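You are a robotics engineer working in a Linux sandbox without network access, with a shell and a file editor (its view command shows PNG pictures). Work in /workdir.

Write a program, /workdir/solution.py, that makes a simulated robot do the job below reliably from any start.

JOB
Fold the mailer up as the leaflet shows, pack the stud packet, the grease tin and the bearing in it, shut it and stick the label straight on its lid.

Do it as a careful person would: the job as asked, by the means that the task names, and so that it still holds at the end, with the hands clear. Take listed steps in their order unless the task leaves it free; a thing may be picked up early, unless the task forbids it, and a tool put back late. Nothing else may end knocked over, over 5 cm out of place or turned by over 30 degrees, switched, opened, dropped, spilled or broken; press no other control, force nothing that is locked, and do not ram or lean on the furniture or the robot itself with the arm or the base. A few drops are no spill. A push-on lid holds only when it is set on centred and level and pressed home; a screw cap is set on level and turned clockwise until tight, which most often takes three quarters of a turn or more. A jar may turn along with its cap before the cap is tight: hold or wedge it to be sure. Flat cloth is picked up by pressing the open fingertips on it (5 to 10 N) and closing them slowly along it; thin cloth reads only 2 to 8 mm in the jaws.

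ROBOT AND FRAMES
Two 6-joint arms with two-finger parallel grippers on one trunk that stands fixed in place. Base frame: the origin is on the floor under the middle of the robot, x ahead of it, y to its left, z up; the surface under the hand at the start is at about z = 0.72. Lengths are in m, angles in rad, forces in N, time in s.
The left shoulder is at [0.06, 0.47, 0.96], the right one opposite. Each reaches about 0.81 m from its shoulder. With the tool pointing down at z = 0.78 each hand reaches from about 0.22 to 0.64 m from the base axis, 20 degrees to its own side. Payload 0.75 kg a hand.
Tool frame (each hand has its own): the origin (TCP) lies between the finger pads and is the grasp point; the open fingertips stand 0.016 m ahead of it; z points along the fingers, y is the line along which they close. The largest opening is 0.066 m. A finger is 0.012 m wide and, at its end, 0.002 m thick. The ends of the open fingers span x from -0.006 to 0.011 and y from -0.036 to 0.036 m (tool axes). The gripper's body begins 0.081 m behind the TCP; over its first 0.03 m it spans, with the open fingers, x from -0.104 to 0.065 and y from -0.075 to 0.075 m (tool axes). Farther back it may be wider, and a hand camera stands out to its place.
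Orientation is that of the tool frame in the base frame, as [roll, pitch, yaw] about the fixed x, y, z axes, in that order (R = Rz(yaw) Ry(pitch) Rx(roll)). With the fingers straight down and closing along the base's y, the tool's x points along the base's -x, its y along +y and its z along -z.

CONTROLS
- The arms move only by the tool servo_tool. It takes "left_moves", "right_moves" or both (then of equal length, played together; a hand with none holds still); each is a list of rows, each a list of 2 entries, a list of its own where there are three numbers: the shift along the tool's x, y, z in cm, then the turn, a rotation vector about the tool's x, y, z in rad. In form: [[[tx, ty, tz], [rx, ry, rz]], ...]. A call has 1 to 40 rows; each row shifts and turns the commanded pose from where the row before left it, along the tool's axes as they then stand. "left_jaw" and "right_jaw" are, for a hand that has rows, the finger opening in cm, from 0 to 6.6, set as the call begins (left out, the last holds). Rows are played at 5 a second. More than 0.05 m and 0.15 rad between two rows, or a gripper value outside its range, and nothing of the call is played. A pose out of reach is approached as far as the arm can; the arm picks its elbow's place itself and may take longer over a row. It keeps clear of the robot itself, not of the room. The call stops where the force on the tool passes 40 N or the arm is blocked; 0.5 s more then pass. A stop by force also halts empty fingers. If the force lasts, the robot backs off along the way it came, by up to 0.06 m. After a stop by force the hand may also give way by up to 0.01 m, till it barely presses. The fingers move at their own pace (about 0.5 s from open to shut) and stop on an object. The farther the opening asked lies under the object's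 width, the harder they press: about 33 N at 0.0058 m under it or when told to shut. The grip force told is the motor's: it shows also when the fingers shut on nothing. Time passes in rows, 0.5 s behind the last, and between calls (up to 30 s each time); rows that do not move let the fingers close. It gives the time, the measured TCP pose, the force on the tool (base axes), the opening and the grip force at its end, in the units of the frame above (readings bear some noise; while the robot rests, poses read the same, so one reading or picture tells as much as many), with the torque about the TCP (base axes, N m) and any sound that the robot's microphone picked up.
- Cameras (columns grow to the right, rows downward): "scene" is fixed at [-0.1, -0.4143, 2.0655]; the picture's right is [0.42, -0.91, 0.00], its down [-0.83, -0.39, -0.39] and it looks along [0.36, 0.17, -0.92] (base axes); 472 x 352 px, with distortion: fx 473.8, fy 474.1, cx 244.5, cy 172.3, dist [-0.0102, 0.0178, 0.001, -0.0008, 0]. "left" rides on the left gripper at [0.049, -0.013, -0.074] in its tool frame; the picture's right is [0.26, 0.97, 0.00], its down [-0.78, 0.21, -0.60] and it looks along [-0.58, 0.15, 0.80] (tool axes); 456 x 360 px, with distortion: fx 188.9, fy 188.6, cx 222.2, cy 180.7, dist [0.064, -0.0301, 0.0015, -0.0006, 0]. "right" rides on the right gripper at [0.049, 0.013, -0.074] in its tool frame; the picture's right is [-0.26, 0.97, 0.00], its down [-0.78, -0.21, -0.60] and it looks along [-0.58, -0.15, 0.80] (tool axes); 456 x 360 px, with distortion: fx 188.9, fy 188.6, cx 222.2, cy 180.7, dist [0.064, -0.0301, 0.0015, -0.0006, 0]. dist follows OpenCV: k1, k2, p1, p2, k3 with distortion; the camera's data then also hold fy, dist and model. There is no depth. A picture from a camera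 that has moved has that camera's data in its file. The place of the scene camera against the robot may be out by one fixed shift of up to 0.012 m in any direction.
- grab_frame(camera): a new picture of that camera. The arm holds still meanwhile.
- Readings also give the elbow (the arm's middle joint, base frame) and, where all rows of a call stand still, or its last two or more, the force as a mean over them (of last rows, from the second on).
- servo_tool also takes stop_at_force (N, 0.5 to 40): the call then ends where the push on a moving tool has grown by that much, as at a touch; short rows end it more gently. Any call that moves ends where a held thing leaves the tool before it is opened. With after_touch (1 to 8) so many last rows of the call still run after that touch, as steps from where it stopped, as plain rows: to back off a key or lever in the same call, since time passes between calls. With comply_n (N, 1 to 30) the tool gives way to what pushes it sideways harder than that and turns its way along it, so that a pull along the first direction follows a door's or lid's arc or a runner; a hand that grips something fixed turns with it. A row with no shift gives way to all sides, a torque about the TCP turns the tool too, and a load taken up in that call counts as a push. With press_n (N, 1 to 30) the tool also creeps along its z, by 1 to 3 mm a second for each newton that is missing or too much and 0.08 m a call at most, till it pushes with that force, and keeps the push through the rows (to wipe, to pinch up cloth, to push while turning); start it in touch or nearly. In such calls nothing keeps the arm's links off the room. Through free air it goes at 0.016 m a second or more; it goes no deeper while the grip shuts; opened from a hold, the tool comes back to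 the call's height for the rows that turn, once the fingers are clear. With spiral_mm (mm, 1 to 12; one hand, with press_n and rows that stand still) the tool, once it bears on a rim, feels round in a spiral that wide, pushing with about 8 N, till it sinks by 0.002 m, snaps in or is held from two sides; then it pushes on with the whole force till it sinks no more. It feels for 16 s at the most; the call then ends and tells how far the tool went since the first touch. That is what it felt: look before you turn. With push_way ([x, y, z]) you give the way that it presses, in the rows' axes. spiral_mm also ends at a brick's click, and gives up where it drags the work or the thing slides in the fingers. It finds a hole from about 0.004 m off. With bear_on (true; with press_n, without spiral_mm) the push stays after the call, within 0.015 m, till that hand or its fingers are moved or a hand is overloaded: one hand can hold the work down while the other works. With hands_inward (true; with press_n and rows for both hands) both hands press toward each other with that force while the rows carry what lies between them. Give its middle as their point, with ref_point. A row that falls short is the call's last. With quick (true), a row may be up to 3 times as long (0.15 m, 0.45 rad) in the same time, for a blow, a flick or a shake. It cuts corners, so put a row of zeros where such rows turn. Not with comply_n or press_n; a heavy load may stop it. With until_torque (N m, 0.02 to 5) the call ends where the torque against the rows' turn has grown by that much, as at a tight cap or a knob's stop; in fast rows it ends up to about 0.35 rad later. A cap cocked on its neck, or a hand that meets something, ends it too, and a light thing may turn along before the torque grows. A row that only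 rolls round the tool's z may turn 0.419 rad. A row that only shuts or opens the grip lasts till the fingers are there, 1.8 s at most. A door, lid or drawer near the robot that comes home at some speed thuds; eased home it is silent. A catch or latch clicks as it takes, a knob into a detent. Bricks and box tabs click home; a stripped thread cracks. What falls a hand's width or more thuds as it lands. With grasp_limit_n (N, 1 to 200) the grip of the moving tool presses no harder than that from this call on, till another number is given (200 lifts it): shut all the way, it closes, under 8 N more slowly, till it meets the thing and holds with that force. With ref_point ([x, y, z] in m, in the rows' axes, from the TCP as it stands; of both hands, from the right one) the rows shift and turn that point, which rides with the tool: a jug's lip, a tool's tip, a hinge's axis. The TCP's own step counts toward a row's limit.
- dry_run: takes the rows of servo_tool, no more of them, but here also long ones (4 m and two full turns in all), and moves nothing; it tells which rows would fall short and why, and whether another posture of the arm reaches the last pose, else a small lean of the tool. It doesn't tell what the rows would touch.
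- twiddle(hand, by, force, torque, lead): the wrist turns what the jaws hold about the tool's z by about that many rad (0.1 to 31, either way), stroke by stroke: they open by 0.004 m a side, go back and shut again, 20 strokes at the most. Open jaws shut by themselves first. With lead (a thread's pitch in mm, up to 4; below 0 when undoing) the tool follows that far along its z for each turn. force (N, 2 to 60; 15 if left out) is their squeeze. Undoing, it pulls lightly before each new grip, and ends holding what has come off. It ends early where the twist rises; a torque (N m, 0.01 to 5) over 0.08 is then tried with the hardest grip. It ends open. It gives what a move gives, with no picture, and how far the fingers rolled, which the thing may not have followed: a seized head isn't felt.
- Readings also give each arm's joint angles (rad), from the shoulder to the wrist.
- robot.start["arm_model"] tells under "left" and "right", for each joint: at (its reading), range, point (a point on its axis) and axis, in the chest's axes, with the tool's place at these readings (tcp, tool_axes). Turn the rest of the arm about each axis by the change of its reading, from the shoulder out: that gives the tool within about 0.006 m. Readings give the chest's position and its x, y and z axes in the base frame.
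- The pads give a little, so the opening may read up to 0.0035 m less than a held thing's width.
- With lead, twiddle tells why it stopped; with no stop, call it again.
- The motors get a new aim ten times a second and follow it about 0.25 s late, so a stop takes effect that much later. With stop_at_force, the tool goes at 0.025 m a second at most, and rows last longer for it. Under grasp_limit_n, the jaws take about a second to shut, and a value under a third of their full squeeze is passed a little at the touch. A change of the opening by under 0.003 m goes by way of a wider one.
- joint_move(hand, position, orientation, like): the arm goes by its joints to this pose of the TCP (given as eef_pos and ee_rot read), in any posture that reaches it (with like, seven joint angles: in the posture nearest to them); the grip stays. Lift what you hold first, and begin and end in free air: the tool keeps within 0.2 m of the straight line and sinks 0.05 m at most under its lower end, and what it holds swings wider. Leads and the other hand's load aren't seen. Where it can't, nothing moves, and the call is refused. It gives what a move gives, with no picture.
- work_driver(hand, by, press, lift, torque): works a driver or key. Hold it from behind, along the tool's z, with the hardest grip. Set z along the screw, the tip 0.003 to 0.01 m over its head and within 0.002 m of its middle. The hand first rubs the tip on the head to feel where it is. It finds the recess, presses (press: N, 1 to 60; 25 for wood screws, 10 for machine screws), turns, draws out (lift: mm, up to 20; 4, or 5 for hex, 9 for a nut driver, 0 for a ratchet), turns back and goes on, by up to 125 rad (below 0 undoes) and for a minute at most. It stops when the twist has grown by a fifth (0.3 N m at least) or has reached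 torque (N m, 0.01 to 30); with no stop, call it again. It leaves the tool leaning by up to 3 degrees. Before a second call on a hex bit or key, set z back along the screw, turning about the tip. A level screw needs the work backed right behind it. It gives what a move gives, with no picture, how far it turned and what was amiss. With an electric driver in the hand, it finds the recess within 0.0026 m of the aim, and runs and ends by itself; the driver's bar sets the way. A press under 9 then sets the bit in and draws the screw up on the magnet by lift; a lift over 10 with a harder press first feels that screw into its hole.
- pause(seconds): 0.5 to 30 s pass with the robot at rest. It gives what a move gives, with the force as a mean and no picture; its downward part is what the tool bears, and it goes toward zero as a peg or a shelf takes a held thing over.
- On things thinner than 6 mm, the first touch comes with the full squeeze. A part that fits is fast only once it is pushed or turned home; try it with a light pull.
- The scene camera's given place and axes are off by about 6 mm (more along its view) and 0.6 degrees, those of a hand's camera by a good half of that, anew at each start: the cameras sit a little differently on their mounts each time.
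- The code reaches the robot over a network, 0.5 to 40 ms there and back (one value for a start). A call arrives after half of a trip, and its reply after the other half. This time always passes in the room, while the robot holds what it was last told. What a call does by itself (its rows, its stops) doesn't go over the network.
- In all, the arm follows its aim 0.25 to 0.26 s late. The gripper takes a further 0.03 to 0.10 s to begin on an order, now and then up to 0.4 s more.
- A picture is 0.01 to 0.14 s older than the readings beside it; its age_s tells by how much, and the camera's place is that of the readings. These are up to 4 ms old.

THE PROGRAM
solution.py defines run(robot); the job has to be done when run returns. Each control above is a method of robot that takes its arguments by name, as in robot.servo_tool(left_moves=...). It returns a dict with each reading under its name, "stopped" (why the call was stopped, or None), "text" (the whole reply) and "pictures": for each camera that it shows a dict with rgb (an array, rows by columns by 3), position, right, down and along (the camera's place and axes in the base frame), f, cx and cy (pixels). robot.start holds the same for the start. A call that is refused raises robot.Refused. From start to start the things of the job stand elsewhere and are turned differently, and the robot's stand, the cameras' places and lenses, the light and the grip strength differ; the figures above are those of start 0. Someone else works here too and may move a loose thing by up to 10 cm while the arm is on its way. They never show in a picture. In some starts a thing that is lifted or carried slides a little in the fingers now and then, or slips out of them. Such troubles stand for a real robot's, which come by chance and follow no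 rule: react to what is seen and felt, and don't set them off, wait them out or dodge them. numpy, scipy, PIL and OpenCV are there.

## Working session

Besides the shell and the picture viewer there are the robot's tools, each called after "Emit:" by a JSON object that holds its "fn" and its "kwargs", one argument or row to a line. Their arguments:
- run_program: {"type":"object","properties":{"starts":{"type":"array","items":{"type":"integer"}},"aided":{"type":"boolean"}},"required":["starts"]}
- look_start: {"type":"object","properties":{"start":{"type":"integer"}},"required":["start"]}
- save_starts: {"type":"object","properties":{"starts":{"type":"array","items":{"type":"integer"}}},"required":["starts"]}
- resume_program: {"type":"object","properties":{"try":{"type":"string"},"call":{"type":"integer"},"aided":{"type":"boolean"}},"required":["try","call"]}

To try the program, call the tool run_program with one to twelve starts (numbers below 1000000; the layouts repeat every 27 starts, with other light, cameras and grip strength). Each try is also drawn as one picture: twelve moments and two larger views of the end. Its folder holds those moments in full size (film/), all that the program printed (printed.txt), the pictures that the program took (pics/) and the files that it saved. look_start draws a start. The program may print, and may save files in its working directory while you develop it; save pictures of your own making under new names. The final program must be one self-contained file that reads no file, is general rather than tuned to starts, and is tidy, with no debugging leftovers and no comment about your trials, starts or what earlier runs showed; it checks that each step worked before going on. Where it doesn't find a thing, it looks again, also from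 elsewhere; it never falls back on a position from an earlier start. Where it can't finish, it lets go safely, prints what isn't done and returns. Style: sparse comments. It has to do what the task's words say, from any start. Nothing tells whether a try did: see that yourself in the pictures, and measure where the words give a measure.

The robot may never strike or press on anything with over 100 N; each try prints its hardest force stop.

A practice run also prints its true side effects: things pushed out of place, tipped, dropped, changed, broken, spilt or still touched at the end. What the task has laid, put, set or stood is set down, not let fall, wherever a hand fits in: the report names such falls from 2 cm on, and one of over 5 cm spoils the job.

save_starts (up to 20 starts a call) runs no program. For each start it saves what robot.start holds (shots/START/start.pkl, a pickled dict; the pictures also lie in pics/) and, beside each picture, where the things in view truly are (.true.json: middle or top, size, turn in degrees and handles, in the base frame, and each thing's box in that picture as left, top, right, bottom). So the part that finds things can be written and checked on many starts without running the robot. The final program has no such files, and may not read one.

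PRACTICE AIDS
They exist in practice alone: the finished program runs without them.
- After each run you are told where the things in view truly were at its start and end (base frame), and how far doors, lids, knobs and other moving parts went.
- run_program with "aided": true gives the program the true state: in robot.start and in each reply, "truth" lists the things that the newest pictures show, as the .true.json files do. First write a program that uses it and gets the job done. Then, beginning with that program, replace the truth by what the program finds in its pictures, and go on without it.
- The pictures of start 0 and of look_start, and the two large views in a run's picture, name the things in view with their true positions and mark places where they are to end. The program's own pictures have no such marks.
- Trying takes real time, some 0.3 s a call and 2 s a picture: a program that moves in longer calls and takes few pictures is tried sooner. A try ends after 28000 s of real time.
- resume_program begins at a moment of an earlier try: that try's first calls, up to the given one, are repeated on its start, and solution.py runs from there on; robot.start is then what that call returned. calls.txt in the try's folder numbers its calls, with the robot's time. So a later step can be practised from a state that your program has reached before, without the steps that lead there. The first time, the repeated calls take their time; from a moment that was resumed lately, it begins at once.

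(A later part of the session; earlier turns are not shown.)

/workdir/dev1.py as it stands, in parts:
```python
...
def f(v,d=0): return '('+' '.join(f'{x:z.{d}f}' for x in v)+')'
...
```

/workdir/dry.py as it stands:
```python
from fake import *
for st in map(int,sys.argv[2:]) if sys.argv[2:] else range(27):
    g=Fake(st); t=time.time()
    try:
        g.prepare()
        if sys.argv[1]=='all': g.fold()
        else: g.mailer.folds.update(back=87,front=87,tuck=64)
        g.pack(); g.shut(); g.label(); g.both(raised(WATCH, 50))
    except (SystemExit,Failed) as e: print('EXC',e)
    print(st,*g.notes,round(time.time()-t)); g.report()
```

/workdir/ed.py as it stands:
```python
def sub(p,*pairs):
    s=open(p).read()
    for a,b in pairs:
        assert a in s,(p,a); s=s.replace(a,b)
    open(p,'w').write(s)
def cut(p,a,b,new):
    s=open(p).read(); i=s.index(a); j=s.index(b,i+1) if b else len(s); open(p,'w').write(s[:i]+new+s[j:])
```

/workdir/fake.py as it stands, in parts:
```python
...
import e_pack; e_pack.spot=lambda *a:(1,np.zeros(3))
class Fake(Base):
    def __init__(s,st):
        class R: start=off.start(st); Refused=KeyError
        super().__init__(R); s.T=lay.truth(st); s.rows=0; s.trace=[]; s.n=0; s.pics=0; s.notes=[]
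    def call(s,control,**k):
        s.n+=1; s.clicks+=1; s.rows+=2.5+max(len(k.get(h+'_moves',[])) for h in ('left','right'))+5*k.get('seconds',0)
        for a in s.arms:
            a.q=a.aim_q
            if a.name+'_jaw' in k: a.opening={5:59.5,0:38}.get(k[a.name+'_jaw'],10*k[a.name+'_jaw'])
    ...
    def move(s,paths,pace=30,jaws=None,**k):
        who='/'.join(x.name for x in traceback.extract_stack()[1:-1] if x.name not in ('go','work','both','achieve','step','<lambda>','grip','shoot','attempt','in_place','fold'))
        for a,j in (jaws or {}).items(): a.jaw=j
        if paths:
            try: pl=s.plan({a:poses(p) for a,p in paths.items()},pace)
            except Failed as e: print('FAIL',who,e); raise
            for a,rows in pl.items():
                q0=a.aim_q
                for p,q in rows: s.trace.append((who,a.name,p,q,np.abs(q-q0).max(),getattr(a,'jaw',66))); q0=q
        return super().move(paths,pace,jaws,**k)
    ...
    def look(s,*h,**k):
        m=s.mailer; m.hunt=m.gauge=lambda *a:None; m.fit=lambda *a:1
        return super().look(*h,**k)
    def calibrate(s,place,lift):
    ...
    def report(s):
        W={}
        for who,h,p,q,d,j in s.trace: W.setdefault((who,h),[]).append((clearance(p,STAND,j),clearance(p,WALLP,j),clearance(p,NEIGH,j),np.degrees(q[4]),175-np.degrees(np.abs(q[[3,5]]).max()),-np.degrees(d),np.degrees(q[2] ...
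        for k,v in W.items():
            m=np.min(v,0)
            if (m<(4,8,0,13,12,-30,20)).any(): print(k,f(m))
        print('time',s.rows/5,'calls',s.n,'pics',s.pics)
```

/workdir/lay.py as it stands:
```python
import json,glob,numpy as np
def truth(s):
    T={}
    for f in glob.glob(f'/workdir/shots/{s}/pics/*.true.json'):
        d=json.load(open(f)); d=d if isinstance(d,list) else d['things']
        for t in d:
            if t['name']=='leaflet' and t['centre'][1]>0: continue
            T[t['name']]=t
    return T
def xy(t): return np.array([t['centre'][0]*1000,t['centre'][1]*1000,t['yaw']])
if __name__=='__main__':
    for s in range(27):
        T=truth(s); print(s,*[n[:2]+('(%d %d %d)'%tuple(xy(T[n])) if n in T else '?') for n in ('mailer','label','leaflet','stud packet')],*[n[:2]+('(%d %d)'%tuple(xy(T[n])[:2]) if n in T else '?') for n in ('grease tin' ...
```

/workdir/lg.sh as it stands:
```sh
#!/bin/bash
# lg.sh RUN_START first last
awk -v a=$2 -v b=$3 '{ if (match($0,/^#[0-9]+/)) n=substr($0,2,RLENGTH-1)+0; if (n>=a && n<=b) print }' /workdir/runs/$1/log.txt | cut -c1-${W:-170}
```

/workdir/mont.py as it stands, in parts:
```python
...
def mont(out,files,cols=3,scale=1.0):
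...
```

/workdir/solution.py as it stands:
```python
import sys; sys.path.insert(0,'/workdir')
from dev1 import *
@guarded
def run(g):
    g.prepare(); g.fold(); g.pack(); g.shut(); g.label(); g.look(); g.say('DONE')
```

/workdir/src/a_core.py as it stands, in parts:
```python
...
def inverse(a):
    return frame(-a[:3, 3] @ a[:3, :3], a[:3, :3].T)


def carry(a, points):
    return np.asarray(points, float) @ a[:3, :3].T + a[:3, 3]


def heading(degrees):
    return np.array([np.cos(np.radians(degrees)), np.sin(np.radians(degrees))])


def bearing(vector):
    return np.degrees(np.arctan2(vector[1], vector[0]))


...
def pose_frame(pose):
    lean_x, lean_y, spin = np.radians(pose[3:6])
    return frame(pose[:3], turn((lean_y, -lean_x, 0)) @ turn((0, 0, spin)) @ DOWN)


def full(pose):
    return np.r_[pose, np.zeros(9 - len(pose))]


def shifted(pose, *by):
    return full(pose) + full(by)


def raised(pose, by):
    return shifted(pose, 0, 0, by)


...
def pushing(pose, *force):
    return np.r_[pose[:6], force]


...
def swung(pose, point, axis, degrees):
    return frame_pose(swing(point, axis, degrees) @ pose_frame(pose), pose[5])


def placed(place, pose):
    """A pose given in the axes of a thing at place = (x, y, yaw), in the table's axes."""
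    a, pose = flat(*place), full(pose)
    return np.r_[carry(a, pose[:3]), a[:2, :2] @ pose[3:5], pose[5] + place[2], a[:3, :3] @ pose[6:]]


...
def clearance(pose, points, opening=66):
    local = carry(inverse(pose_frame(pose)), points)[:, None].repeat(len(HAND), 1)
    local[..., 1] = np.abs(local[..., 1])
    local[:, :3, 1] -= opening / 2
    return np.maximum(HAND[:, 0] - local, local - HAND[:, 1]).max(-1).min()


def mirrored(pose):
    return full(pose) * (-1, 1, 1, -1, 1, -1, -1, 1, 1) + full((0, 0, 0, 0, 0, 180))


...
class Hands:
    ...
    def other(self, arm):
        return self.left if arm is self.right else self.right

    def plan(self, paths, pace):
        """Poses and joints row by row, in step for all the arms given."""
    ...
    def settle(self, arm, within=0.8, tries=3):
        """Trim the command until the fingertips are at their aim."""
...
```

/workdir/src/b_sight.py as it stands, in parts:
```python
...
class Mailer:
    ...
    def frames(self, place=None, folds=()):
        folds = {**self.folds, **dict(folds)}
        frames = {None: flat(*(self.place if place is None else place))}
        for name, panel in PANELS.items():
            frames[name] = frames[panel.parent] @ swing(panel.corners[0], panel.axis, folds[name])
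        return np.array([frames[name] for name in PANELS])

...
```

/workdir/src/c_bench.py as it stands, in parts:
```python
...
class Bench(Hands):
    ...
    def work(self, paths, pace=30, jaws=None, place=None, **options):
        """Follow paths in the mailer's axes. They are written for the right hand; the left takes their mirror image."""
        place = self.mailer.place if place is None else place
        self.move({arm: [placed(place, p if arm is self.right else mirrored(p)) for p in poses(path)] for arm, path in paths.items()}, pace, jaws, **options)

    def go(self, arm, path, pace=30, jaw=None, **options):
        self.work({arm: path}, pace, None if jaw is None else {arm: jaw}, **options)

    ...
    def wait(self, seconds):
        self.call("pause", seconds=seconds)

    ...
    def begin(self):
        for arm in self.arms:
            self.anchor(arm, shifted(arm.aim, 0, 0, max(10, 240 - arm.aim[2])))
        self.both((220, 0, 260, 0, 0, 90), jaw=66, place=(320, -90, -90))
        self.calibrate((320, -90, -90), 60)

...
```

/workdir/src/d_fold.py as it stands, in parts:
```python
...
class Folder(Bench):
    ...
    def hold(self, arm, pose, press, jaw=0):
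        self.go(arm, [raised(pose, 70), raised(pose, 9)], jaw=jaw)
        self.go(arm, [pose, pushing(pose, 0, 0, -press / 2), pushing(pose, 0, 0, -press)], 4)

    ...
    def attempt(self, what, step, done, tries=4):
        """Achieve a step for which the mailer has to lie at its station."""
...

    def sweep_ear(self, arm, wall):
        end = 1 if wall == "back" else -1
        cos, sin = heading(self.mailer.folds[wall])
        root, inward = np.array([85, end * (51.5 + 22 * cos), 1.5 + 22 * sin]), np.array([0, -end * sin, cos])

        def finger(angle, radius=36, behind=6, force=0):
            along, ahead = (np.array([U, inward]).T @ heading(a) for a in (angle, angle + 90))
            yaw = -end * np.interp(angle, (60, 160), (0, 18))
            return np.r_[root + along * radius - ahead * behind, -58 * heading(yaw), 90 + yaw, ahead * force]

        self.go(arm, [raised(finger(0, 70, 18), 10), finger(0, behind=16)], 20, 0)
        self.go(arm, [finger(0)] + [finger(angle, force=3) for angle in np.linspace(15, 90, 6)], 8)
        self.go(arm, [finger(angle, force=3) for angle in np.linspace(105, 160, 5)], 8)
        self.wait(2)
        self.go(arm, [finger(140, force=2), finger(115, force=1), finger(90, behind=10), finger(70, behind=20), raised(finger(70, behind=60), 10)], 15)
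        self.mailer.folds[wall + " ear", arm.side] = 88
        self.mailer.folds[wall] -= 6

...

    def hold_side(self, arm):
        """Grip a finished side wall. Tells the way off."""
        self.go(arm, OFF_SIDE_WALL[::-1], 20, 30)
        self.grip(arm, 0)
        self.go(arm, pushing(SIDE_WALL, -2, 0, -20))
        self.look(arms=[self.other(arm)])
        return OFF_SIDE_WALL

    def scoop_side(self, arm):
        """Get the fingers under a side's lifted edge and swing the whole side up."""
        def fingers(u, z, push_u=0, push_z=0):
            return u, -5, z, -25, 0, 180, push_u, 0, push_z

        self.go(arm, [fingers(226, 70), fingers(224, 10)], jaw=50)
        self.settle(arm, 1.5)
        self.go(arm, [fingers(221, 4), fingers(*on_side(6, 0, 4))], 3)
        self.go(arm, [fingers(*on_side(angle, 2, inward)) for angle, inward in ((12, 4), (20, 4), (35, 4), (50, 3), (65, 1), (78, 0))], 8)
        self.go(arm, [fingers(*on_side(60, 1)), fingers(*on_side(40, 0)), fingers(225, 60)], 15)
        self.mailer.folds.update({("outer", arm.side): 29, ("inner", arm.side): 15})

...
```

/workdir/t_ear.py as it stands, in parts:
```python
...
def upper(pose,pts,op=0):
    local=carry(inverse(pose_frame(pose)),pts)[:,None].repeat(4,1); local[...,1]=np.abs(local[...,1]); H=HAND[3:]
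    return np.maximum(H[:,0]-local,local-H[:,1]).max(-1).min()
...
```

```bash
cd /workdir && python3 - <<'E'
from ed import *
F='src/d_fold.py'
cut(F,"    def sweep_ear","    def hold_side",'''    def pinch_front_ear(self, arm):
        """Sweep a front ear round with one finger and pinch it against its wall."""
        def jaws(angle, radius=32, behind=4, force=0):
            ahead = heading(angle + 90)
            return np.r_[(85, -75) + radius * heading(angle) - behind * ahead, 28, -58, 0, 180, force * ahead]

        pinch = (52, -50, 28, -58, 0, 180)
        self.go(arm, [raised(jaws(0, 70, 22), 10), jaws(0, behind=20)], 20, 40)
        self.go(arm, [jaws(0)] + [jaws(angle, force=3) for angle in np.linspace(15, 90, 6)] + [jaws(135, 45, 0, 2)], 8)
        self.go(arm, pinch, jaw=0)
        self.go(arm, shifted(pinch, 0, 6), jaw=40)
        self.go(arm, [jaws(90, behind=6), jaws(70, behind=20), raised(jaws(70, behind=70), 10)], 12)
        self.mailer.folds["front ear", arm.side] = 92

    def sweep_back_ear(self, arm):
        cos, sin = heading(self.mailer.folds["back"])
        root, inward = np.array([85, 51.5 + 20 * cos, 1.5 + 20 * sin]), np.array([0, -sin, cos])

        def finger(angle, radius=36, behind=6, force=0):
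            along, ahead = (np.array([U, inward]).T @ heading(a) for a in (angle, angle + 90))
            yaw = np.interp(angle, (60, 160), (0, -18))
            return np.r_[root + along * radius - ahead * behind, -58 * heading(yaw), 90 + yaw, ahead * force]

        self.go(arm, [(190, 0, 70, -50, 0, 120), raised(finger(0, 70, 18), 10), finger(0, behind=16)], 20, 0)
        self.go(arm, [finger(0)] + [finger(angle, force=3) for angle in np.linspace(15, 90, 6)], 8)
        self.go(arm, [finger(angle, force=3) for angle in np.linspace(105, 162, 5)], 8)
        self.wait(2)
        self.go(arm, [finger(140, force=2), finger(115, force=1), finger(90, behind=10), finger(70, behind=20), raised(finger(70, behind=60), 10)], 15)
        self.mailer.folds["back ear", arm.side] = 88
        self.mailer.folds["back"] -= 6

    def fold_ears(self, arm):
        holder, floor = self.other(arm), (45, -15, 4, -10, 5, 270)
        ears = {("front ear", arm.side): self.pinch_front_ear, ("back ear", arm.side): self.sweep_back_ear}
        above = [shifted(floor, 115, 0, 106), raised(floor, 106)]

        def unfolded():
            return [ear for ear in ears if self.mailer.folds[ear] < 65]

        def step():
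            self.work({holder: above, arm: (190, -40, 80, -50, 0, 180)})
            self.hold(holder, floor, 20)
            for ear in unfolded():
                ears[ear](arm)
            self.work({holder: [raised(floor, 6)] + above[::-1], arm: (190, 0, 90, -50, 0, 120)})

        self.attempt("an ear isn't folded in", step, lambda: self.look(*ears) and not unfolded())

    def hold_ears(self, arm):
        """Press on a side's ears and draw them together until the walls stand upright. Tells the way off."""
        def walls():
            return np.array([self.mailer.folds["front"], self.mailer.folds["back"]])

        def ends():
            return 51.5 + (42.5, -46) @ heading(walls())

        def pose(force):
            level = full((70, np.diff(spread)[0] / 2, heights.mean(), -60, 0, 180))
            return pushing(swung(level, level[:3], U, np.clip(bearing((spread.sum(), *np.diff(heights))), -18, 10)), 0, 0, -force)

        spread, heights = 33 + ends() - ends().mean(), np.array([61.0, 61])
        self.go(arm, [shifted(pose(0), 90, 0, 45), raised(pose(0), 12)], jaw=66)
        self.settle(arm, 1.5)
        self.go(arm, [pose(0), pose(14)], 5)
        for _ in range(5):
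            missing, before = np.clip(88.5 - walls(), -3, 9), self.mailer.place
            if missing.max() < 2.5:
                break
            spread, heights = np.maximum(spread - 0.9 * missing, ends() - 4), heights - 0.4 * missing
            self.go(arm, pose(18), jaw=spread.sum())
            self.mailer.folds.update(zip(("front", "back"), walls() + missing))
            self.look(arms=[self.other(arm)])
            if np.abs(self.mailer.place - before).max() > 4:
                break
        return [pose(0), (80, -10, 88, -60, 0, 180), (170, -20, 100, -40, 0, 180)]

''')
sub(F,("return u, -5, z, -25, 0, 180, push_u, 0, push_z","return u, -14, z, -25, 0, 180, push_u, 0, push_z"),("fingers(224, 10)], jaw=50)","fingers(224, 10)], jaw=40)"))
# dry report: clearance of the hand's body from the card and from the other hand
sub('fake.py',("class Fake(Base):",'''def upper(pose,pts):
    local=carry(inverse(pose_frame(pose)),pts)[:,None].repeat(4,1); local[...,1]=np.abs(local[...,1]); H=HAND[3:]
    return np.maximum(H[:,0]-local,local-H[:,1]).max(-1).min()
def card(m): return np.vstack([carry(a,p.points*k+(1-k)*p.corners.mean(0)) for a,p in zip(m.frames(),PANELS.values()) for k in (1,.6)])
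HP=np.vstack([np.array(list(product(*[np.linspace(a,b,5) for a,b in zip(*box)])))*(1,s,1) for box in HAND for s in (1,-1)])
class Fake(Base):'''),
("                for p,q in rows: s.trace.append((who,a.name,p,q,np.abs(q-q0).max(),getattr(a,'jaw',66))); q0=q",
"                C=card(s.mailer); o=s.other(a)\n                for i,(p,q) in enumerate(rows): s.trace.append((who,a.name,p,q,np.abs(q-q0).max(),getattr(a,'jaw',66),upper(p,C),clearance(p,carry(pose_frame(pl[o][i][0] if o in pl else o.aim),HP),getattr(a,'jaw',66)))); q0=q"),
("for who,h,p,q,d,j in s.trace","for who,h,p,q,d,j,c,o in s.trace"),("np.degrees(q[2])))\n","np.degrees(q[2]),c,o))\n"),("(4,8,0,13,12,-30,20)","(4,5,0,13,12,-30,20,6,10)"),
("        return super().look(*h,**k)","        m.folds.update({n:10 for n in h if not m.folds[n]}); m.lifted=lambda n:m.folds[n]>0\n        return super().look(*h,**k)"))
E
timeout 550 python3 dry.py all 20 2>&1 | cut -c1-200 | tail -30
```

```text
20 stl(0 -36) >(380 -140) bel(0 -144) >(250 -153) grl(30 -154) >(315 73) grl(-15 -127) bel(-8 -153) stl(-15 -140) 21
('fold_ears/pinch_front_ear', 'right') (37 237 310 43 6 -8 109 10 52)
('fold_ears/pinch_front_ear', 'left') (37 237 30 47 2 -7 117 10 52)
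('lock_side/click_side', 'left') (58 204 123 26 42 -8 87 20 -1)
('fold_flaps/sweep_wing', 'left') (33 67 57 31 33 -5 90 -3 10)
('fold_flaps/sweep_wing', 'right') (33 67 245 40 39 -6 54 -2 10)
('pack/put_in/bear', 'left') (28 16 26 26 40 -13 62 0 183)
('pack/put_in', 'left') (28 187 191 39 54 -9 71 0 183)
('shut/lower_lid', 'left') (100 51 74 30 15 -12 77 -10 90)
time 898.1 calls 378 pics 94
```

```bash
cd /workdir && cat > t_q.py <<'E'
from fake import *
g=Fake(20); g.begin(); m=g.mailer; m.folds.update(front=83,back=70)
for place in ((384,27,-90.),(372,70,-84),(372,20,-96),(372,80,-96)):
 m.place=np.array(place,float)
 for lean,yaw,spin in ((58,0,180),(50,0,180),(50,0,174),(44,0,180),(50,-6,174),(50,6,186)):
  o=[]
  for arm in g.arms:
    arm.limits[5]=(-4,4)
    g.go(arm,WATCH)
    W=lambda p:placed(m.place,p if arm is g.right else mirrored(p))
    P=[W((u,v,28,*(-lean*heading(yaw)),spin)) for u,v in ((155,-97),(117,-95),(89,-43),(52,-50))]
    q=np.degrees([x[1] for x in g.plan({arm:P},30)[arm]]); o+=[np.abs(q[:,5]).max(),q[:,4].min(),min(upper(p,card(m)) for p in P)]
  print(place,lean,yaw,spin,f(o))
E
python3 t_q.py
```

```text
(384, 27, -90.0) 58 0 180 (175 36 10 171 33 10)
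(384, 27, -90.0) 50 0 180 (168 34 14 163 31 14)
(384, 27, -90.0) 50 0 174 (162 34 14 157 31 14)
(384, 27, -90.0) 44 0 180 (161 32 19 154 28 19)
(384, 27, -90.0) 50 -6 174 (172 31 14 167 28 14)
(384, 27, -90.0) 50 6 186 (164 37 15 159 35 15)
(372, 70, -84) 58 0 180 (187 33 10 163 36 10)
(372, 70, -84) 50 0 180 (180 31 14 154 34 14)
(372, 70, -84) 50 0 174 (174 31 14 148 34 14)
(372, 70, -84) 44 0 180 (173 29 19 144 30 19)
(372, 70, -84) 50 -6 174 (182 28 14 158 30 14)
(372, 70, -84) 50 6 186 (176 33 15 150 38 15)
(372, 20, -96) 58 0 180 (171 41 10 177 26 10)
(372, 20, -96) 50 0 180 (163 39 14 171 24 14)
(372, 20, -96) 50 0 174 (157 39 14 165 24 14)
(372, 20, -96) 44 0 180 (156 35 19 164 22 19)
(372, 20, -96) 50 -6 174 (167 36 14 174 21 14)
(372, 20, -96) 50 6 186 (160 42 15 167 27 15)
(372, 80, -96) 58 0 180 (174 45 10 172 22 10)
(372, 80, -96) 50 0 180 (168 43 14 165 21 14)
(372, 80, -96) 50 0 174 (162 43 14 159 21 14)
(372, 80, -96) 44 0 180 (161 38 19 157 19 19)
(372, 80, -96) 50 -6 174 (172 40 14 170 18 14)
(372, 80, -96) 50 6 186 (164 45 15 161 25 15)
```

```bash
cd /workdir && python3 - <<'E'
from ed import *
F='src/d_fold.py'
sub(F,("28, -58, 0, 180, force * ahead]","28, -44, 0, 174, force * ahead]"),("(52, -50, 28, -58, 0, 180)","(52, -50, 28, -44, 0, 174)"),("(190, -40, 80, -50, 0, 180)","(190, -40, 80, -44, 0, 174)"))
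E
for s in 24 18; do echo == $s; tail -32 runs/072_start$s/out.txt | grep -v "label#\|RECOVER\|!#" | tail -14| sed -E 's/ t[0-9]+ / /; s/ [lr](fe|wt|be) [0-9/?]+//g' | cut -c1-150; done; W=130 ./lg.sh 072_start24 555 653 | grep -v "^ck\|1[89][0-9] -*[0-9]* 1[05]0" | tail -36
```

```text
== 24
look#460 (0.90) (384 52 -90) e(1 -1 -1) llw 95
look#487 (0.74) (378 51 -91) e(0 -1 0)
  packed grease tin True gr(29 27 11 -51) be(-209 198 8 241) st(-266 197 8 131)
look#513 (0.85) (375 51 -91) e(0 -1 -1)
  packed bearing True gr(29 26 11 -52) be(24 -21 11 171) st(-263 205 8 130)
look#538 (0.80) (375 51 -91) e(0 0 -1)
  packed stud packet True gr(29 26 11 -52) be(24 -21 11 171) st(-28 -1 11 95)
look#550 (0.97) (373 52 -90) e(1 -1 0) bw 91? l 11? tf 64?
look#575 (0.96) (337 65 -93) e(1 -1 0) l 10? tf 71 llw 95/88
look#602 (0.94) (301 87 -98) e(1 0 0) l 10 tf 77
look#629 (0.93) (270 132 -103) e(2 0 -1) l 11 tf 78
left joints allow a turn about the tool's z of: [0.175, -5
look#653 () (270 132 -103) e(2 0 -1) l 91? tf 88? llw 90?
EXC Failed('a hand fell short of its aim') [('run', 5), ('shut', 440), ('achieve', 171), ('<lambda>', 440), ('lid_beyond', 437), ('look', 61), ('look'
== 18
look#490 (0.87) (394 51 -93) e(0 0 1)
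  packed grease tin False gr(27 2 11 -3) be(-212 171 8 113) st(-275 166 8 147)
look#506 (0.90) (399 56 -95) e(0 0 1)
  packed grease tin True gr(16 25 11 21) be(-213 159 8 115) st(-275 152 8 149)
look#532 (0.85) (396 56 -95) e(0 -1 1)
  packed bearing True gr(16 25 11 21) be(19 -21 11 42) st(-276 155 8 149)
look#557 (0.91) (398 55 -97) e(0 -1 0)
  packed stud packet True gr(17 25 11 20) be(20 -21 11 42) st(-31 -7 11 91)
look#569 (0.95) (398 55 -97) e(0 0 0) bw 91? l 13? tf 64?
look#596 (0.91) (358 73 -103) e(1 -2 1) l 15? tf 61
look#625 (0.95) (353 81 -104) e(-1 0 0) l 35? tf 76?
look#656 (0.94) (359 79 -106) e(0 0 0) l 83? tf 83?
look#687 (0.95) (359 79 -106) e(0 -1 0) l 83? tf 91?
EXC Failed("the label isn't on the lid") [('run', 5), ('label', 86), ('achieve', 173)]
#585 L(-8 -10 92) e(-3 6 0) F(2 4 3) o54 M(-2 -17 1) tf=128 gr(348 40 11 -145) be(305 47 11 79) st(326 102 11 2) 
#587 L(-8 -15 78) e(-2 5 4) F(-4 0 12) o55 M(-1 -17 0) l=36 
#589 L(-8 -21 89) e(-2 17 8) F(-2 3 16) M(0 -20 -1) l=8 tf=100 
#591 L(-8 -23 81) e(0 19 16) F(-1 3 28) M(0 -20 -1) 
#593 L(-8 -23 101) e(-1 1 -2) F(3 3 -4) M(0 -41 0) l=4 gr(325 40 11 -146) be(283 47 11 79) st(304 102 11 2) 
#594 L(-138 -23 161) e(0 2 1) F(2 3 -3) M(-21 -38 -5) l=10 tf=77 gr(326 58 11 -152) be(284 69 11 74) st(310 122 11 -3) 
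look#602 t1069 (0.94) (301 87 -98) e(1 0 0) l 10 tf 77
#603 L(-8 42 165) e(0 -1 0) F(-1 -4 2) M(0 -1 0) 
#604 L(-8 22 133) e(0 -2 -6) F(2 4 -1) M(0 -1 0) l=17 tf=95 
#606 L(-8 19 124) e(0 -4 -7) F(2 2 1) o54 M(0 -3 1) l=24 tf=122 
#608 L(-8 7 115) e(-3 2 -6) F(2 3 1) o51 M(0 -9 1) liw=90 lwt=89 l=18 tf=130 gr(318 59 11 -151) be(276 70 11 74) st(304 123 11 -3)
#610 L(-8 -3 104) e(-3 3 -4) F(1 4 0) o51 M(0 -15 1) l=22 tf=134 gr(313 60 11 -151) be(271 71 11 74) st(299 124 11 -3) 
#612 L(-8 -10 92) e(-3 4 0) F(1 3 2) o54 M(-1 -20 0) tf=128 gr(307 60 11 -153) be(265 72 11 73) st(294 125 11 -3) 
#614 L(-8 -15 78) e(-1 5 3) F(-2 0 11) o54 M(0 -20 -1) l=36 
#616 L(-8 -21 89) e(0 15 6) F(-1 3 15) M(0 -22 -2) l=11 tf=105 
#618 L(-8 -23 81) e(0 17 14) F(-3 2 30) M(0 -22 -2) gr(303 59 12 -155) 
#620 L(-8 -23 101) e(0 1 -2) F(2 4 -3) M(-1 -40 -2) l=6 gr(286 62 11 -154) be(244 75 11 72) st(275 128 11 -5) 
#621 L(-138 -23 161) e(1 2 -2) F(1 4 -3) M(-40 -39 -4) l=11 tf=78 gr(292 101 11 -157) be(250 115 11 68) st(284 168 11 -8) 
look#629 t1104 (0.93) (270 132 -103) e(2 0 -1) l 11 tf 78
#630 L(-8 41 165) e(2 -1 1) F(-1 -4 1) M(0 -2 1) 
#631 L(-8 21 132) e(-1 -1 -5) F(2 5 -1) M(0 -2 1) l=17 tf=95 
#633 L(-8 18 123) e(0 -4 -6) F(0 2 0) o54 M(-1 -3 1) l=24 tf=120 
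#635 L(-8 7 115) e(-1 1 -5) F(1 4 0) o53 M(1 -4 1) l=29 tf=123 
#637 L(-8 -3 104) e(-1 3 -1) F(2 5 1) o54 M(1 -4 1) l=35 
#639 L(-8 -11 91) e(-1 4 1) F(0 4 2) o54 M(1 -4 1) l=45 
#641 L(-8 -15 78) e(-1 2 -1) F(-1 0 10) o54 M(1 -4 1) l=64 
#643 L(-8 -21 89) e(-3 0 -6) F(0 -2 6) M(0 -2 1) l=74 tf=101 
#645 L(-8 -23 81) e(-4 -3 -9) F(-1 1 5) M(0 -2 1) l=91 tf=89 
#647 L(-8 -24 73) e(-1 -1 -3) F(-1 0 16) M(0 -2 1) 
#649 L(-8 -24 73) e(0 -3 -3) F(0 2 23) o65 M(0 -2 1) 
#651 L(-8 -24 93) e(0 -3 -2) F(1 3 -4) M(0 -2 1) l=86 tf=93 
#652 L(-138 -24 153) e(1 0 -3) F(1 0 -4) M(0 -2 1) 
  !#653 m can: row 29 (row 29: the arm would meet the robot's body; short by 0.004 m and 0.052 rad)
left joints allow a turn about the tool's z of: [0.175, -5
look#653 t1133 () (270 132 -103) e(2 0 -1) l 91? tf 88? llw 90?
EXC Failed('a hand fell short of its aim') [('run', 5), ('shut', 440), ('achieve', 171), ('<lambda>', 440), ('lid_beyond', 437), (
```

```bash
cd /workdir && for s in 24 18 3 8 21; do echo == $s; grep -o "[lr]lw=[0-9]*" runs/072_start$s/log.txt | tail -6 | tr '\n' ' '; echo; grep -A22 -m1 "L(-8 [12][0-9] 15[0-9])" runs/072_start$s/log.txt | grep -v "^ck\|1[589][0-9] -*[0-9]* 1[0578]\|^look" | sed -E 's/ (gr|be|st)\([^)]*\)//g' | cut -c1-110 | head -11; done
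```

```text
== 24
rlw=148 rlw=172 rlw=94 llw=154 llw=172 llw=96 
#540 L(-8 20 156) e(1 -3 0) F(-3 -5 2) o29 M(-1 -3 1) bw=91 l=16 rwt=89 tf=64 
#541 L(-8 47 161) e(1 -2 1) F(-1 -5 2) o29 M(-1 -3 1) l=10 tf=62 
#551 L(-8 42 170) e(2 -3 2) F(-2 -5 2) M(-1 -1 0) 
#552 L(-8 22 133) e(1 0 -4) F(3 4 1) M(-1 -1 0) l=16 tf=93 
#554 L(-8 19 124) e(1 -5 -6) F(3 3 2) o54 M(-1 -3 1) l=23 tf=121 
#556 L(-8 7 115) e(-2 3 -5) F(2 4 2) o57 M(-1 -3 1) tf=123 
#558 L(-8 -3 104) e(-4 5 -2) F(1 5 1) o57 M(-2 -9 2) tf=127 
#560 L(-8 -11 91) e(-3 7 1) F(2 4 2) o54 M(-3 -17 0) l=21 tf=126 
#562 L(-8 -15 78) e(-1 7 5) F(-2 -1 12) o55 M(-1 -17 -1) l=34 
#564 L(-8 -21 89) e(-2 15 8) F(0 3 17) M(-2 -22 -2) l=8 tf=94 
#566 L(-8 -21 109) e(-1 5 2) F(2 3 -4) M(-3 -34 -2) l=4 tf=83 
== 18
rlw=151 rlw=172 rlw=96 llw=153 llw=172 llw=95 
#559 L(-8 20 156) e(-2 -2 -2) F(-3 -6 2) o29 M(-1 0 0) bw=91 liw=91 lwt=88 l=17 rwt=88 tf=66 
#560 L(-8 47 161) e(-2 -1 0) F(-3 -8 1) o29 M(0 0 0) l=12 tf=63 
#570 L(-8 39 169) e(1 -2 1) F(-2 -7 1) M(0 0 0) 
#571 L(-8 19 132) e(-1 -1 -6) F(3 6 0) M(0 0 0) l=19 tf=96 
#573 L(-8 17 122) e(-1 -4 -5) F(2 3 4) o55 M(-1 -3 0) l=26 tf=122 
#575 L(-8 6 114) e(-5 1 -6) F(2 3 1) o52 M(-2 -11 0) l=17 tf=132 
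#577 L(-8 -4 103) e(-6 4 -5) F(2 5 0) o57 M(-2 -14 1) l=18 tf=130 
#579 L(-8 -11 91) e(-4 4 -1) F(2 5 2) o54 M(-3 -19 -2) l=25 
#581 L(-8 -15 78) e(-2 5 4) F(-1 1 6) o54 M(-1 -19 -3) l=36 
#583 L(-8 -21 89) e(-4 13 8) F(1 1 15) M(-5 -25 -6) l=8 tf=80 
#585 L(-8 -23 81) e(-1 15 15) F(-3 4 30) M(-5 -25 -6) 
== 3
rlw=150 rlw=172 rlw=96 llw=141 llw=172 llw=95 
#547 L(-8 20 156) e(2 -3 -2) F(-3 -5 3) o29 M(0 0 0) bw=91 lwt=89 l=17 tf=68 
#548 L(-8 47 161) e(2 0 0) F(-4 -6 2) o29 M(0 0 0) l=11 tf=62 
#558 L(-8 41 170) e(0 -2 -1) F(-3 -5 1) M(-1 0 0) 
#559 L(-8 21 132) e(1 0 -3) F(3 5 0) M(-1 0 0) l=18 tf=94 
#561 L(-8 18 123) e(1 -4 -6) F(2 3 2) o54 M(-1 1 -1) l=25 tf=120 
#563 L(-8 6 114) e(-2 4 -5) F(3 5 2) o53 M(-1 0 -1) l=27 tf=125 
#565 L(-8 -3 104) e(-2 6 -2) F(4 5 1) o53 M(-1 0 -1) l=35 
#567 L(-8 -11 91) e(-2 7 1) F(2 4 2) o53 M(-1 0 -1) l=46 
#569 L(-8 -15 78) e(-2 6 2) F(-1 0 8) o54 M(-1 0 -1) l=59 
#571 L(-8 -21 89) e(-4 0 -9) F(-3 -2 5) M(-1 1 -1) l=80 tf=97 
#573 L(-8 -23 81) e(-2 -2 -9) F(0 0 8) M(-1 1 -1) l=91 tf=88 
== 8
rlw=153 rlw=172 rlw=96 llw=150 llw=172 llw=94 
#577 L(-8 20 156) e(1 -3 -2) F(-3 -4 2) o29 M(0 0 0) bw=91 liw=91 l=17 tf=64 
#578 L(-8 47 161) e(0 -1 1) F(-3 -6 2) o29 M(0 0 0) l=11 tf=62 
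#588 L(-8 40 170) e(-1 -4 0) F(-3 -5 1) M(0 0 0) 
#589 L(-8 20 132) e(0 1 -4) F(4 5 0) M(0 0 0) l=17 tf=96 
#591 L(-8 18 123) e(1 -3 -7) F(2 3 2) o54 M(0 1 0) l=26 tf=121 
#593 L(-8 6 114) e(-2 3 -4) F(3 3 2) o53 M(-1 0 0) l=28 tf=123 
#595 L(-8 -4 103) e(-1 7 -1) F(3 4 2) o53 M(-1 0 0) l=34 
#597 L(-8 -11 91) e(-1 7 1) F(3 5 2) o53 M(-1 0 0) l=46 
#599 L(-8 -15 78) e(-1 6 2) F(-1 0 9) o53 M(-1 0 0) l=59 
#601 L(-8 -21 89) e(-4 -2 -10) F(-3 -3 5) M(0 3 0) l=82 tf=96 
#603 L(-8 -23 81) e(-4 -2 -10) F(-2 0 11) M(0 3 0) l=91 tf=88 
== 21
rlw=150 rlw=172 rlw=96 llw=149 llw=172 llw=96 
#556 L(-8 20 156) e(2 -7 0) F(-2 -4 2) o29 M(0 -3 2) bw=91 liw=92 lwt=88 l=18 
#557 L(-8 47 161) e(1 -5 2) F(-2 -5 2) o29 M(0 -3 2) l=12 
#567 L(-8 40 169) e(2 -7 0) F(-3 -5 2) M(0 1 1) 
#568 L(-8 20 132) e(0 -4 -3) F(3 2 0) M(0 1 1) l=18 tf=91 
#570 L(-8 17 123) e(0 -9 -6) F(2 2 3) o54 M(0 -4 2) l=25 tf=120 
#572 L(-8 6 114) e(-2 -3 -3) F(3 4 2) o54 M(0 -4 2) l=28 tf=122 
#574 L(-8 -4 103) e(-2 0 -1) F(3 3 1) o54 M(0 -4 2) l=35 
#576 L(-8 -11 91) e(-2 0 1) F(3 5 1) o54 M(0 -4 2) l=46 
#578 L(-8 -15 78) e(-2 0 2) F(-1 0 10) o54 M(0 -4 2) l=59 
#580 L(-8 -21 89) e(-4 -3 -7) F(-2 -2 6) M(0 -5 2) l=76 tf=99 
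#582 L(-8 -23 81) e(-4 -8 -10) F(-1 -1 9) M(0 -5 2) l=91 tf=88 
```

```bash
cd /workdir && W=130 ./lg.sh 072_start18 597 650 | grep -v "^ck\|1[389][0-9] -*[0-9]* 1[0567]\|^look" | sed -E 's/ (gr|be|st)\([^)]*\)?//g'; echo; W=130 ./lg.sh 072_start18 687 693;  W=130 ./lg.sh 072_start3 590 603; W=130 ./lg.sh 072_start21 598 608
```

```text
#597 L(-8 39 172) e(2 -2 -2) F(-1 -7 1) M(-1 -1 -1) 
#598 L(-8 19 131) e(-1 -3 -7) F(3 3 0) M(-1 -1 -1) l=20 tf=98 
#600 L(-8 17 122) e(-1 -5 -5) F(1 2 5) o54 M(-2 -4 -1) l=26 tf=123 
#602 L(-8 5 114) e(-4 0 -6) F(1 5 1) o53 M(-2 -4 -1) l=28 tf=126 
#604 L(-8 -4 103) e(-3 4 -3) F(2 5 2) o53 M(-2 -4 -1) l=35 
#606 L(-8 -11 91) e(-4 4 0) F(2 6 1) o54 M(-2 -5 -1) l=45 
#608 L(-8 -15 78) e(-4 4 2) F(1 2 6) o54 M(-2 -5 -1) l=56 
#610 L(-8 -21 89) e(-5 6 -2) F(1 0 9) M(-2 -5 -1) l=61 tf=107 
#612 L(-8 -23 81) e(-4 8 4) F(-2 2 18) M(-2 -5 -1) l=63 
#614 L(-8 -24 73) e(-4 8 10) F(-5 -2 27) M(-2 -5 -1) l=65 
#616 L(-8 -24 93) e(-2 2 0) F(2 5 -2) M(-1 -5 -1) l=60 tf=103 
#626 L(-8 9 146) e(-1 -4 -1) F(-2 -5 1) M(0 1 0) 
#627 L(-8 -5 112) e(-2 2 -4) F(2 5 -1) M(-1 3 -1) l=43 tf=91 
#629 L(-8 -4 103) e(-2 -3 -5) F(1 3 0) o54 M(0 5 -2) l=54 tf=108 
#631 L(-8 -8 97) e(-2 -2 -5) F(2 3 0) o54 M(0 5 -2) l=59 
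#633 L(-8 -11 91) e(-2 -3 -5) F(1 4 -1) o54 M(0 5 -2) l=64 tf=105 
#635 L(-8 -13 84) e(-2 -2 -5) F(0 2 -1) o54 M(0 5 -2) l=70 
#637 L(-8 -15 78) e(-2 -2 -4) F(1 0 3) o54 M(-1 7 -2) l=74 tf=101 
#639 L(-8 -21 89) e(-6 -4 -10) F(-2 -4 4) M(0 6 -2) fw=83 l=83 tf=94 
#641 L(-8 -23 81) e(-5 -6 -10) F(0 -2 8) M(0 6 -2) l=91 tf=88 
#643 L(-8 -24 73) e(-2 -3 -3) F(-2 -3 18) o65 M(0 6 -2) 
#645 L(-8 -24 73) e(-2 -3 -4) F(-1 -1 26) o65 M(0 6 -2) 
#647 L(-8 -24 93) e(-2 -1 -2) F(1 5 -3) M(0 6 -2) l=84 tf=94 

#688 R(536 11 150) e(-1 0 -3) F(-2 1 0) M(-1 -1 0) 
#689 R(536 11 150) e(-1 0 -3) F(-2 2 0) M(-1 -1 0) 
notice label (231 -442 -96) (4 3 3) (0.85)
#691 R(577 -8 75) e(0 0 4) F(8 0 34) o12 M(-1 -1 0) 
#692 R(577 -8 75) e(0 0 6) F(-2 -1 2) o14 M(-1 -1 0) 
  !#692 stopped in row 1 (right hand): the force on the tool passed its limit at 44 N (the readings are from after the stop); the 
RECOVER#692 Failed('stopped in row 1 (right hand): the force on the tool passed its limit at 44 N (the readings are from after the
#693 L(-183 -52 150) e(-1 3 3) F(0 0 1) M(-1 -1 0) 
#590 R(524 -133 150) e(1 -1 4) F(0 2 0) M(-1 0 0) 
notice label (252 -479 -114) (0 2 -3) (0.84)
#592 R(554 -160 76) e(2 -1 1) F(-1 -3 2) o16 M(-1 0 0) 
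#593 R(554 -160 76) e(1 0 -1) F(0 -4 4) o16 M(-1 0 0) 
#594 R(554 -160 76) e(0 1 0) F(3 2 -3) o16 M(-1 0 0) 
#595 R(533 -153 76) e(8 -4 1) F(14 -5 5) o16 M(-1 0 0) 
#596 R(533 -153 76) e(1 1 1) F(0 1 0) M(-1 0 0) 
#597 R(533 -153 91) e(0 -1 1) F(1 2 -3) M(-1 0 0) 
#598 R(537 -143 156) e(1 0 2) F(0 0 -4) M(-1 0 0) 
#599 R(205 -30 172) e(1 -1 0) F(2 -4 1) M(-1 0 0) 
#600 L(-60 0 130) e(1 1 0) F(-4 -4 0) R(35 -30 86) e(1 0 0) F(3 -3 2) M(-1 0 0) 
#601 R(35 -30 86) e(0 1 -1) F(4 -3 2) M(-1 0 0) 
#602 R(35 -30 86) e(0 1 -1) F(4 -4 3) M(-1 0 0) 
#603 R(35 -30 86) e(0 0 -1) F(-4 4 -3) M(-1 0 0) 
#598 R(523 -166 150) e(1 2 6) F(0 3 0) M(0 0 1) 
#599 R(523 -166 150) e(0 2 5) F(0 3 -1) M(0 0 1) 
notice label (224 -467 -54) (-2 4 -1) (0.84)
#601 R(564 -163 77) e(-1 1 4) F(0 0 2) o16 M(0 0 1) 
#602 R(564 -163 77) e(-1 0 0) F(-1 0 2) o16 M(0 0 1) 
#603 R(546 -176 77) e(1 1 1) F(3 2 -3) o16 M(0 0 1) 
#604 R(546 -176 77) e(2 1 2) F(5 2 3) o1 M(0 0 1) 
#605 R(546 -176 92) e(0 0 1) F(2 2 -2) M(0 0 1) 
#606 R(540 -167 157) e(0 3 3) F(0 -1 -3) M(0 0 1) 
#607 R(205 -30 172) e(0 1 1) F(0 -3 1) M(0 0 1) 
#608 L(-60 0 130) e(1 -4 1) F(-4 -3 0) R(35 -30 86) e(0 1 1) F(2 -2 3) M(0 0 1) 
```

```bash
cd /workdir && cat mont.py | head -12; ls runs/072_start18/pics | tail -8; ls runs/072_start3/pics | grep png | tail -12 | tr '\n' ' '; python3 - <<'E'
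import lay
for st in range(27):
    T=lay.truth(st); print(st,lay.xy(T['label']).round(), end='; ')
T=lay.truth(8); print(T['label']); print(T.get('label feeder'))
E
```

```text
import sys,glob,cv2,numpy as np,os
# usage: mont.py out cols scale files...
def mont(out,files,cols=3,scale=1.0):
    ims=[]
    for f in files:
        im=cv2.imread(f) if isinstance(f,str) else f
        if isinstance(f,str):
            if 'left' in os.path.basename(f) or 'right' in os.path.basename(f): im=im[::-1,::-1].copy()
        im=cv2.resize(im,None,fx=scale,fy=scale,interpolation=cv2.INTER_CUBIC if scale>=1 else cv2.INTER_AREA)
        if isinstance(f,str): cv2.putText(im,os.path.basename(f)[:-4],(3,14),0,0.5,(0,255,255),1)
        ims.append(im)
    H=max(i.shape[0] for i in ims);W=max(i.shape[1] for i in ims)
761_right.json
761_right.png
775_left.json
775_left.png
778_right.json
778_right.png
795_left.json
795_left.png
637_right.png 640_left.png 641_right.png 644_right.png 659_left.png 671_left.png 674_right.png 689_left.png 702_left.png 705_right.png 720_left.png 733_left.png 0 [ 340. -428. -114.]; 1 [ 251. -434. -124.]; 2 [ 411. -496.  -84.]; 3 [ 250. -481. -111.]; 4 [ 331. -430. -107.]; 5 [ 344. -453.  -81.]; 6 [ 251. -509.  -72.]; 7 [ 351. -337. -102.]; 8 [ 352. -443.  -72.]; 9 [ 357. -501.  -96.]; 10 [ 326. -479.  -84.]; 11 [ 310. -472. -117.]; 12 [ 362. -467.  -79.]; 13 [ 421. -383.  -94.]; 14 [ 236. -539.  -98.]; 15 [ 295. -486.  -88.]; 16 [ 362. -501.  -84.]; 17 [ 313. -519. -108.]; 18 [ 233. -448.  -99.]; 19 [ 381. -372. -126.]; 20 [ 380. -383. -105.]; 21 [ 228. -466.  -53.]; 22 [ 275. -468.  -79.]; 23 [ 339. -402. -120.]; 24 [ 221. -482.  -93.]; 25 [ 389. -446.  -71.]; 26 [ 287. -480. -115.]; {'name': 'label', 'centre': [0.352, -0.443, 0.795], 'size': [0.05, 0.075, 0.0], 'yaw':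 -72.0, 'tilt': 0, 'foot_top_z': [0.795, 0.796]}
{'name': 'label feeder', 'centre': [0.395, -0.43, 0.757], 'size': [0.12, 0.118, 0.075], 'yaw': -72.0, 'tilt': 0, 'foot_top_z': [0.72, 0.795], 'box': [-35, 88, -24, 107]}
```

```bash
cd /workdir && python3 - <<'E'
import cv2,json,glob
from mont import mont
import off
sc=cv2.imread(glob.glob('shots/24/pics/*scene.png')[0]); sc3=cv2.imread(glob.glob('shots/3/pics/*scene.png')[0])
c=lambda s:cv2.resize(s[120:300,270:472],None,fx=2,fy=2,interpolation=cv2.INTER_CUBIC)
mont('v/a.png',['runs/072_start18/pics/761_right.png','runs/072_start3/pics/674_right.png',c(sc),c(sc3)],2,1)
E
```

```text
(no output)
```

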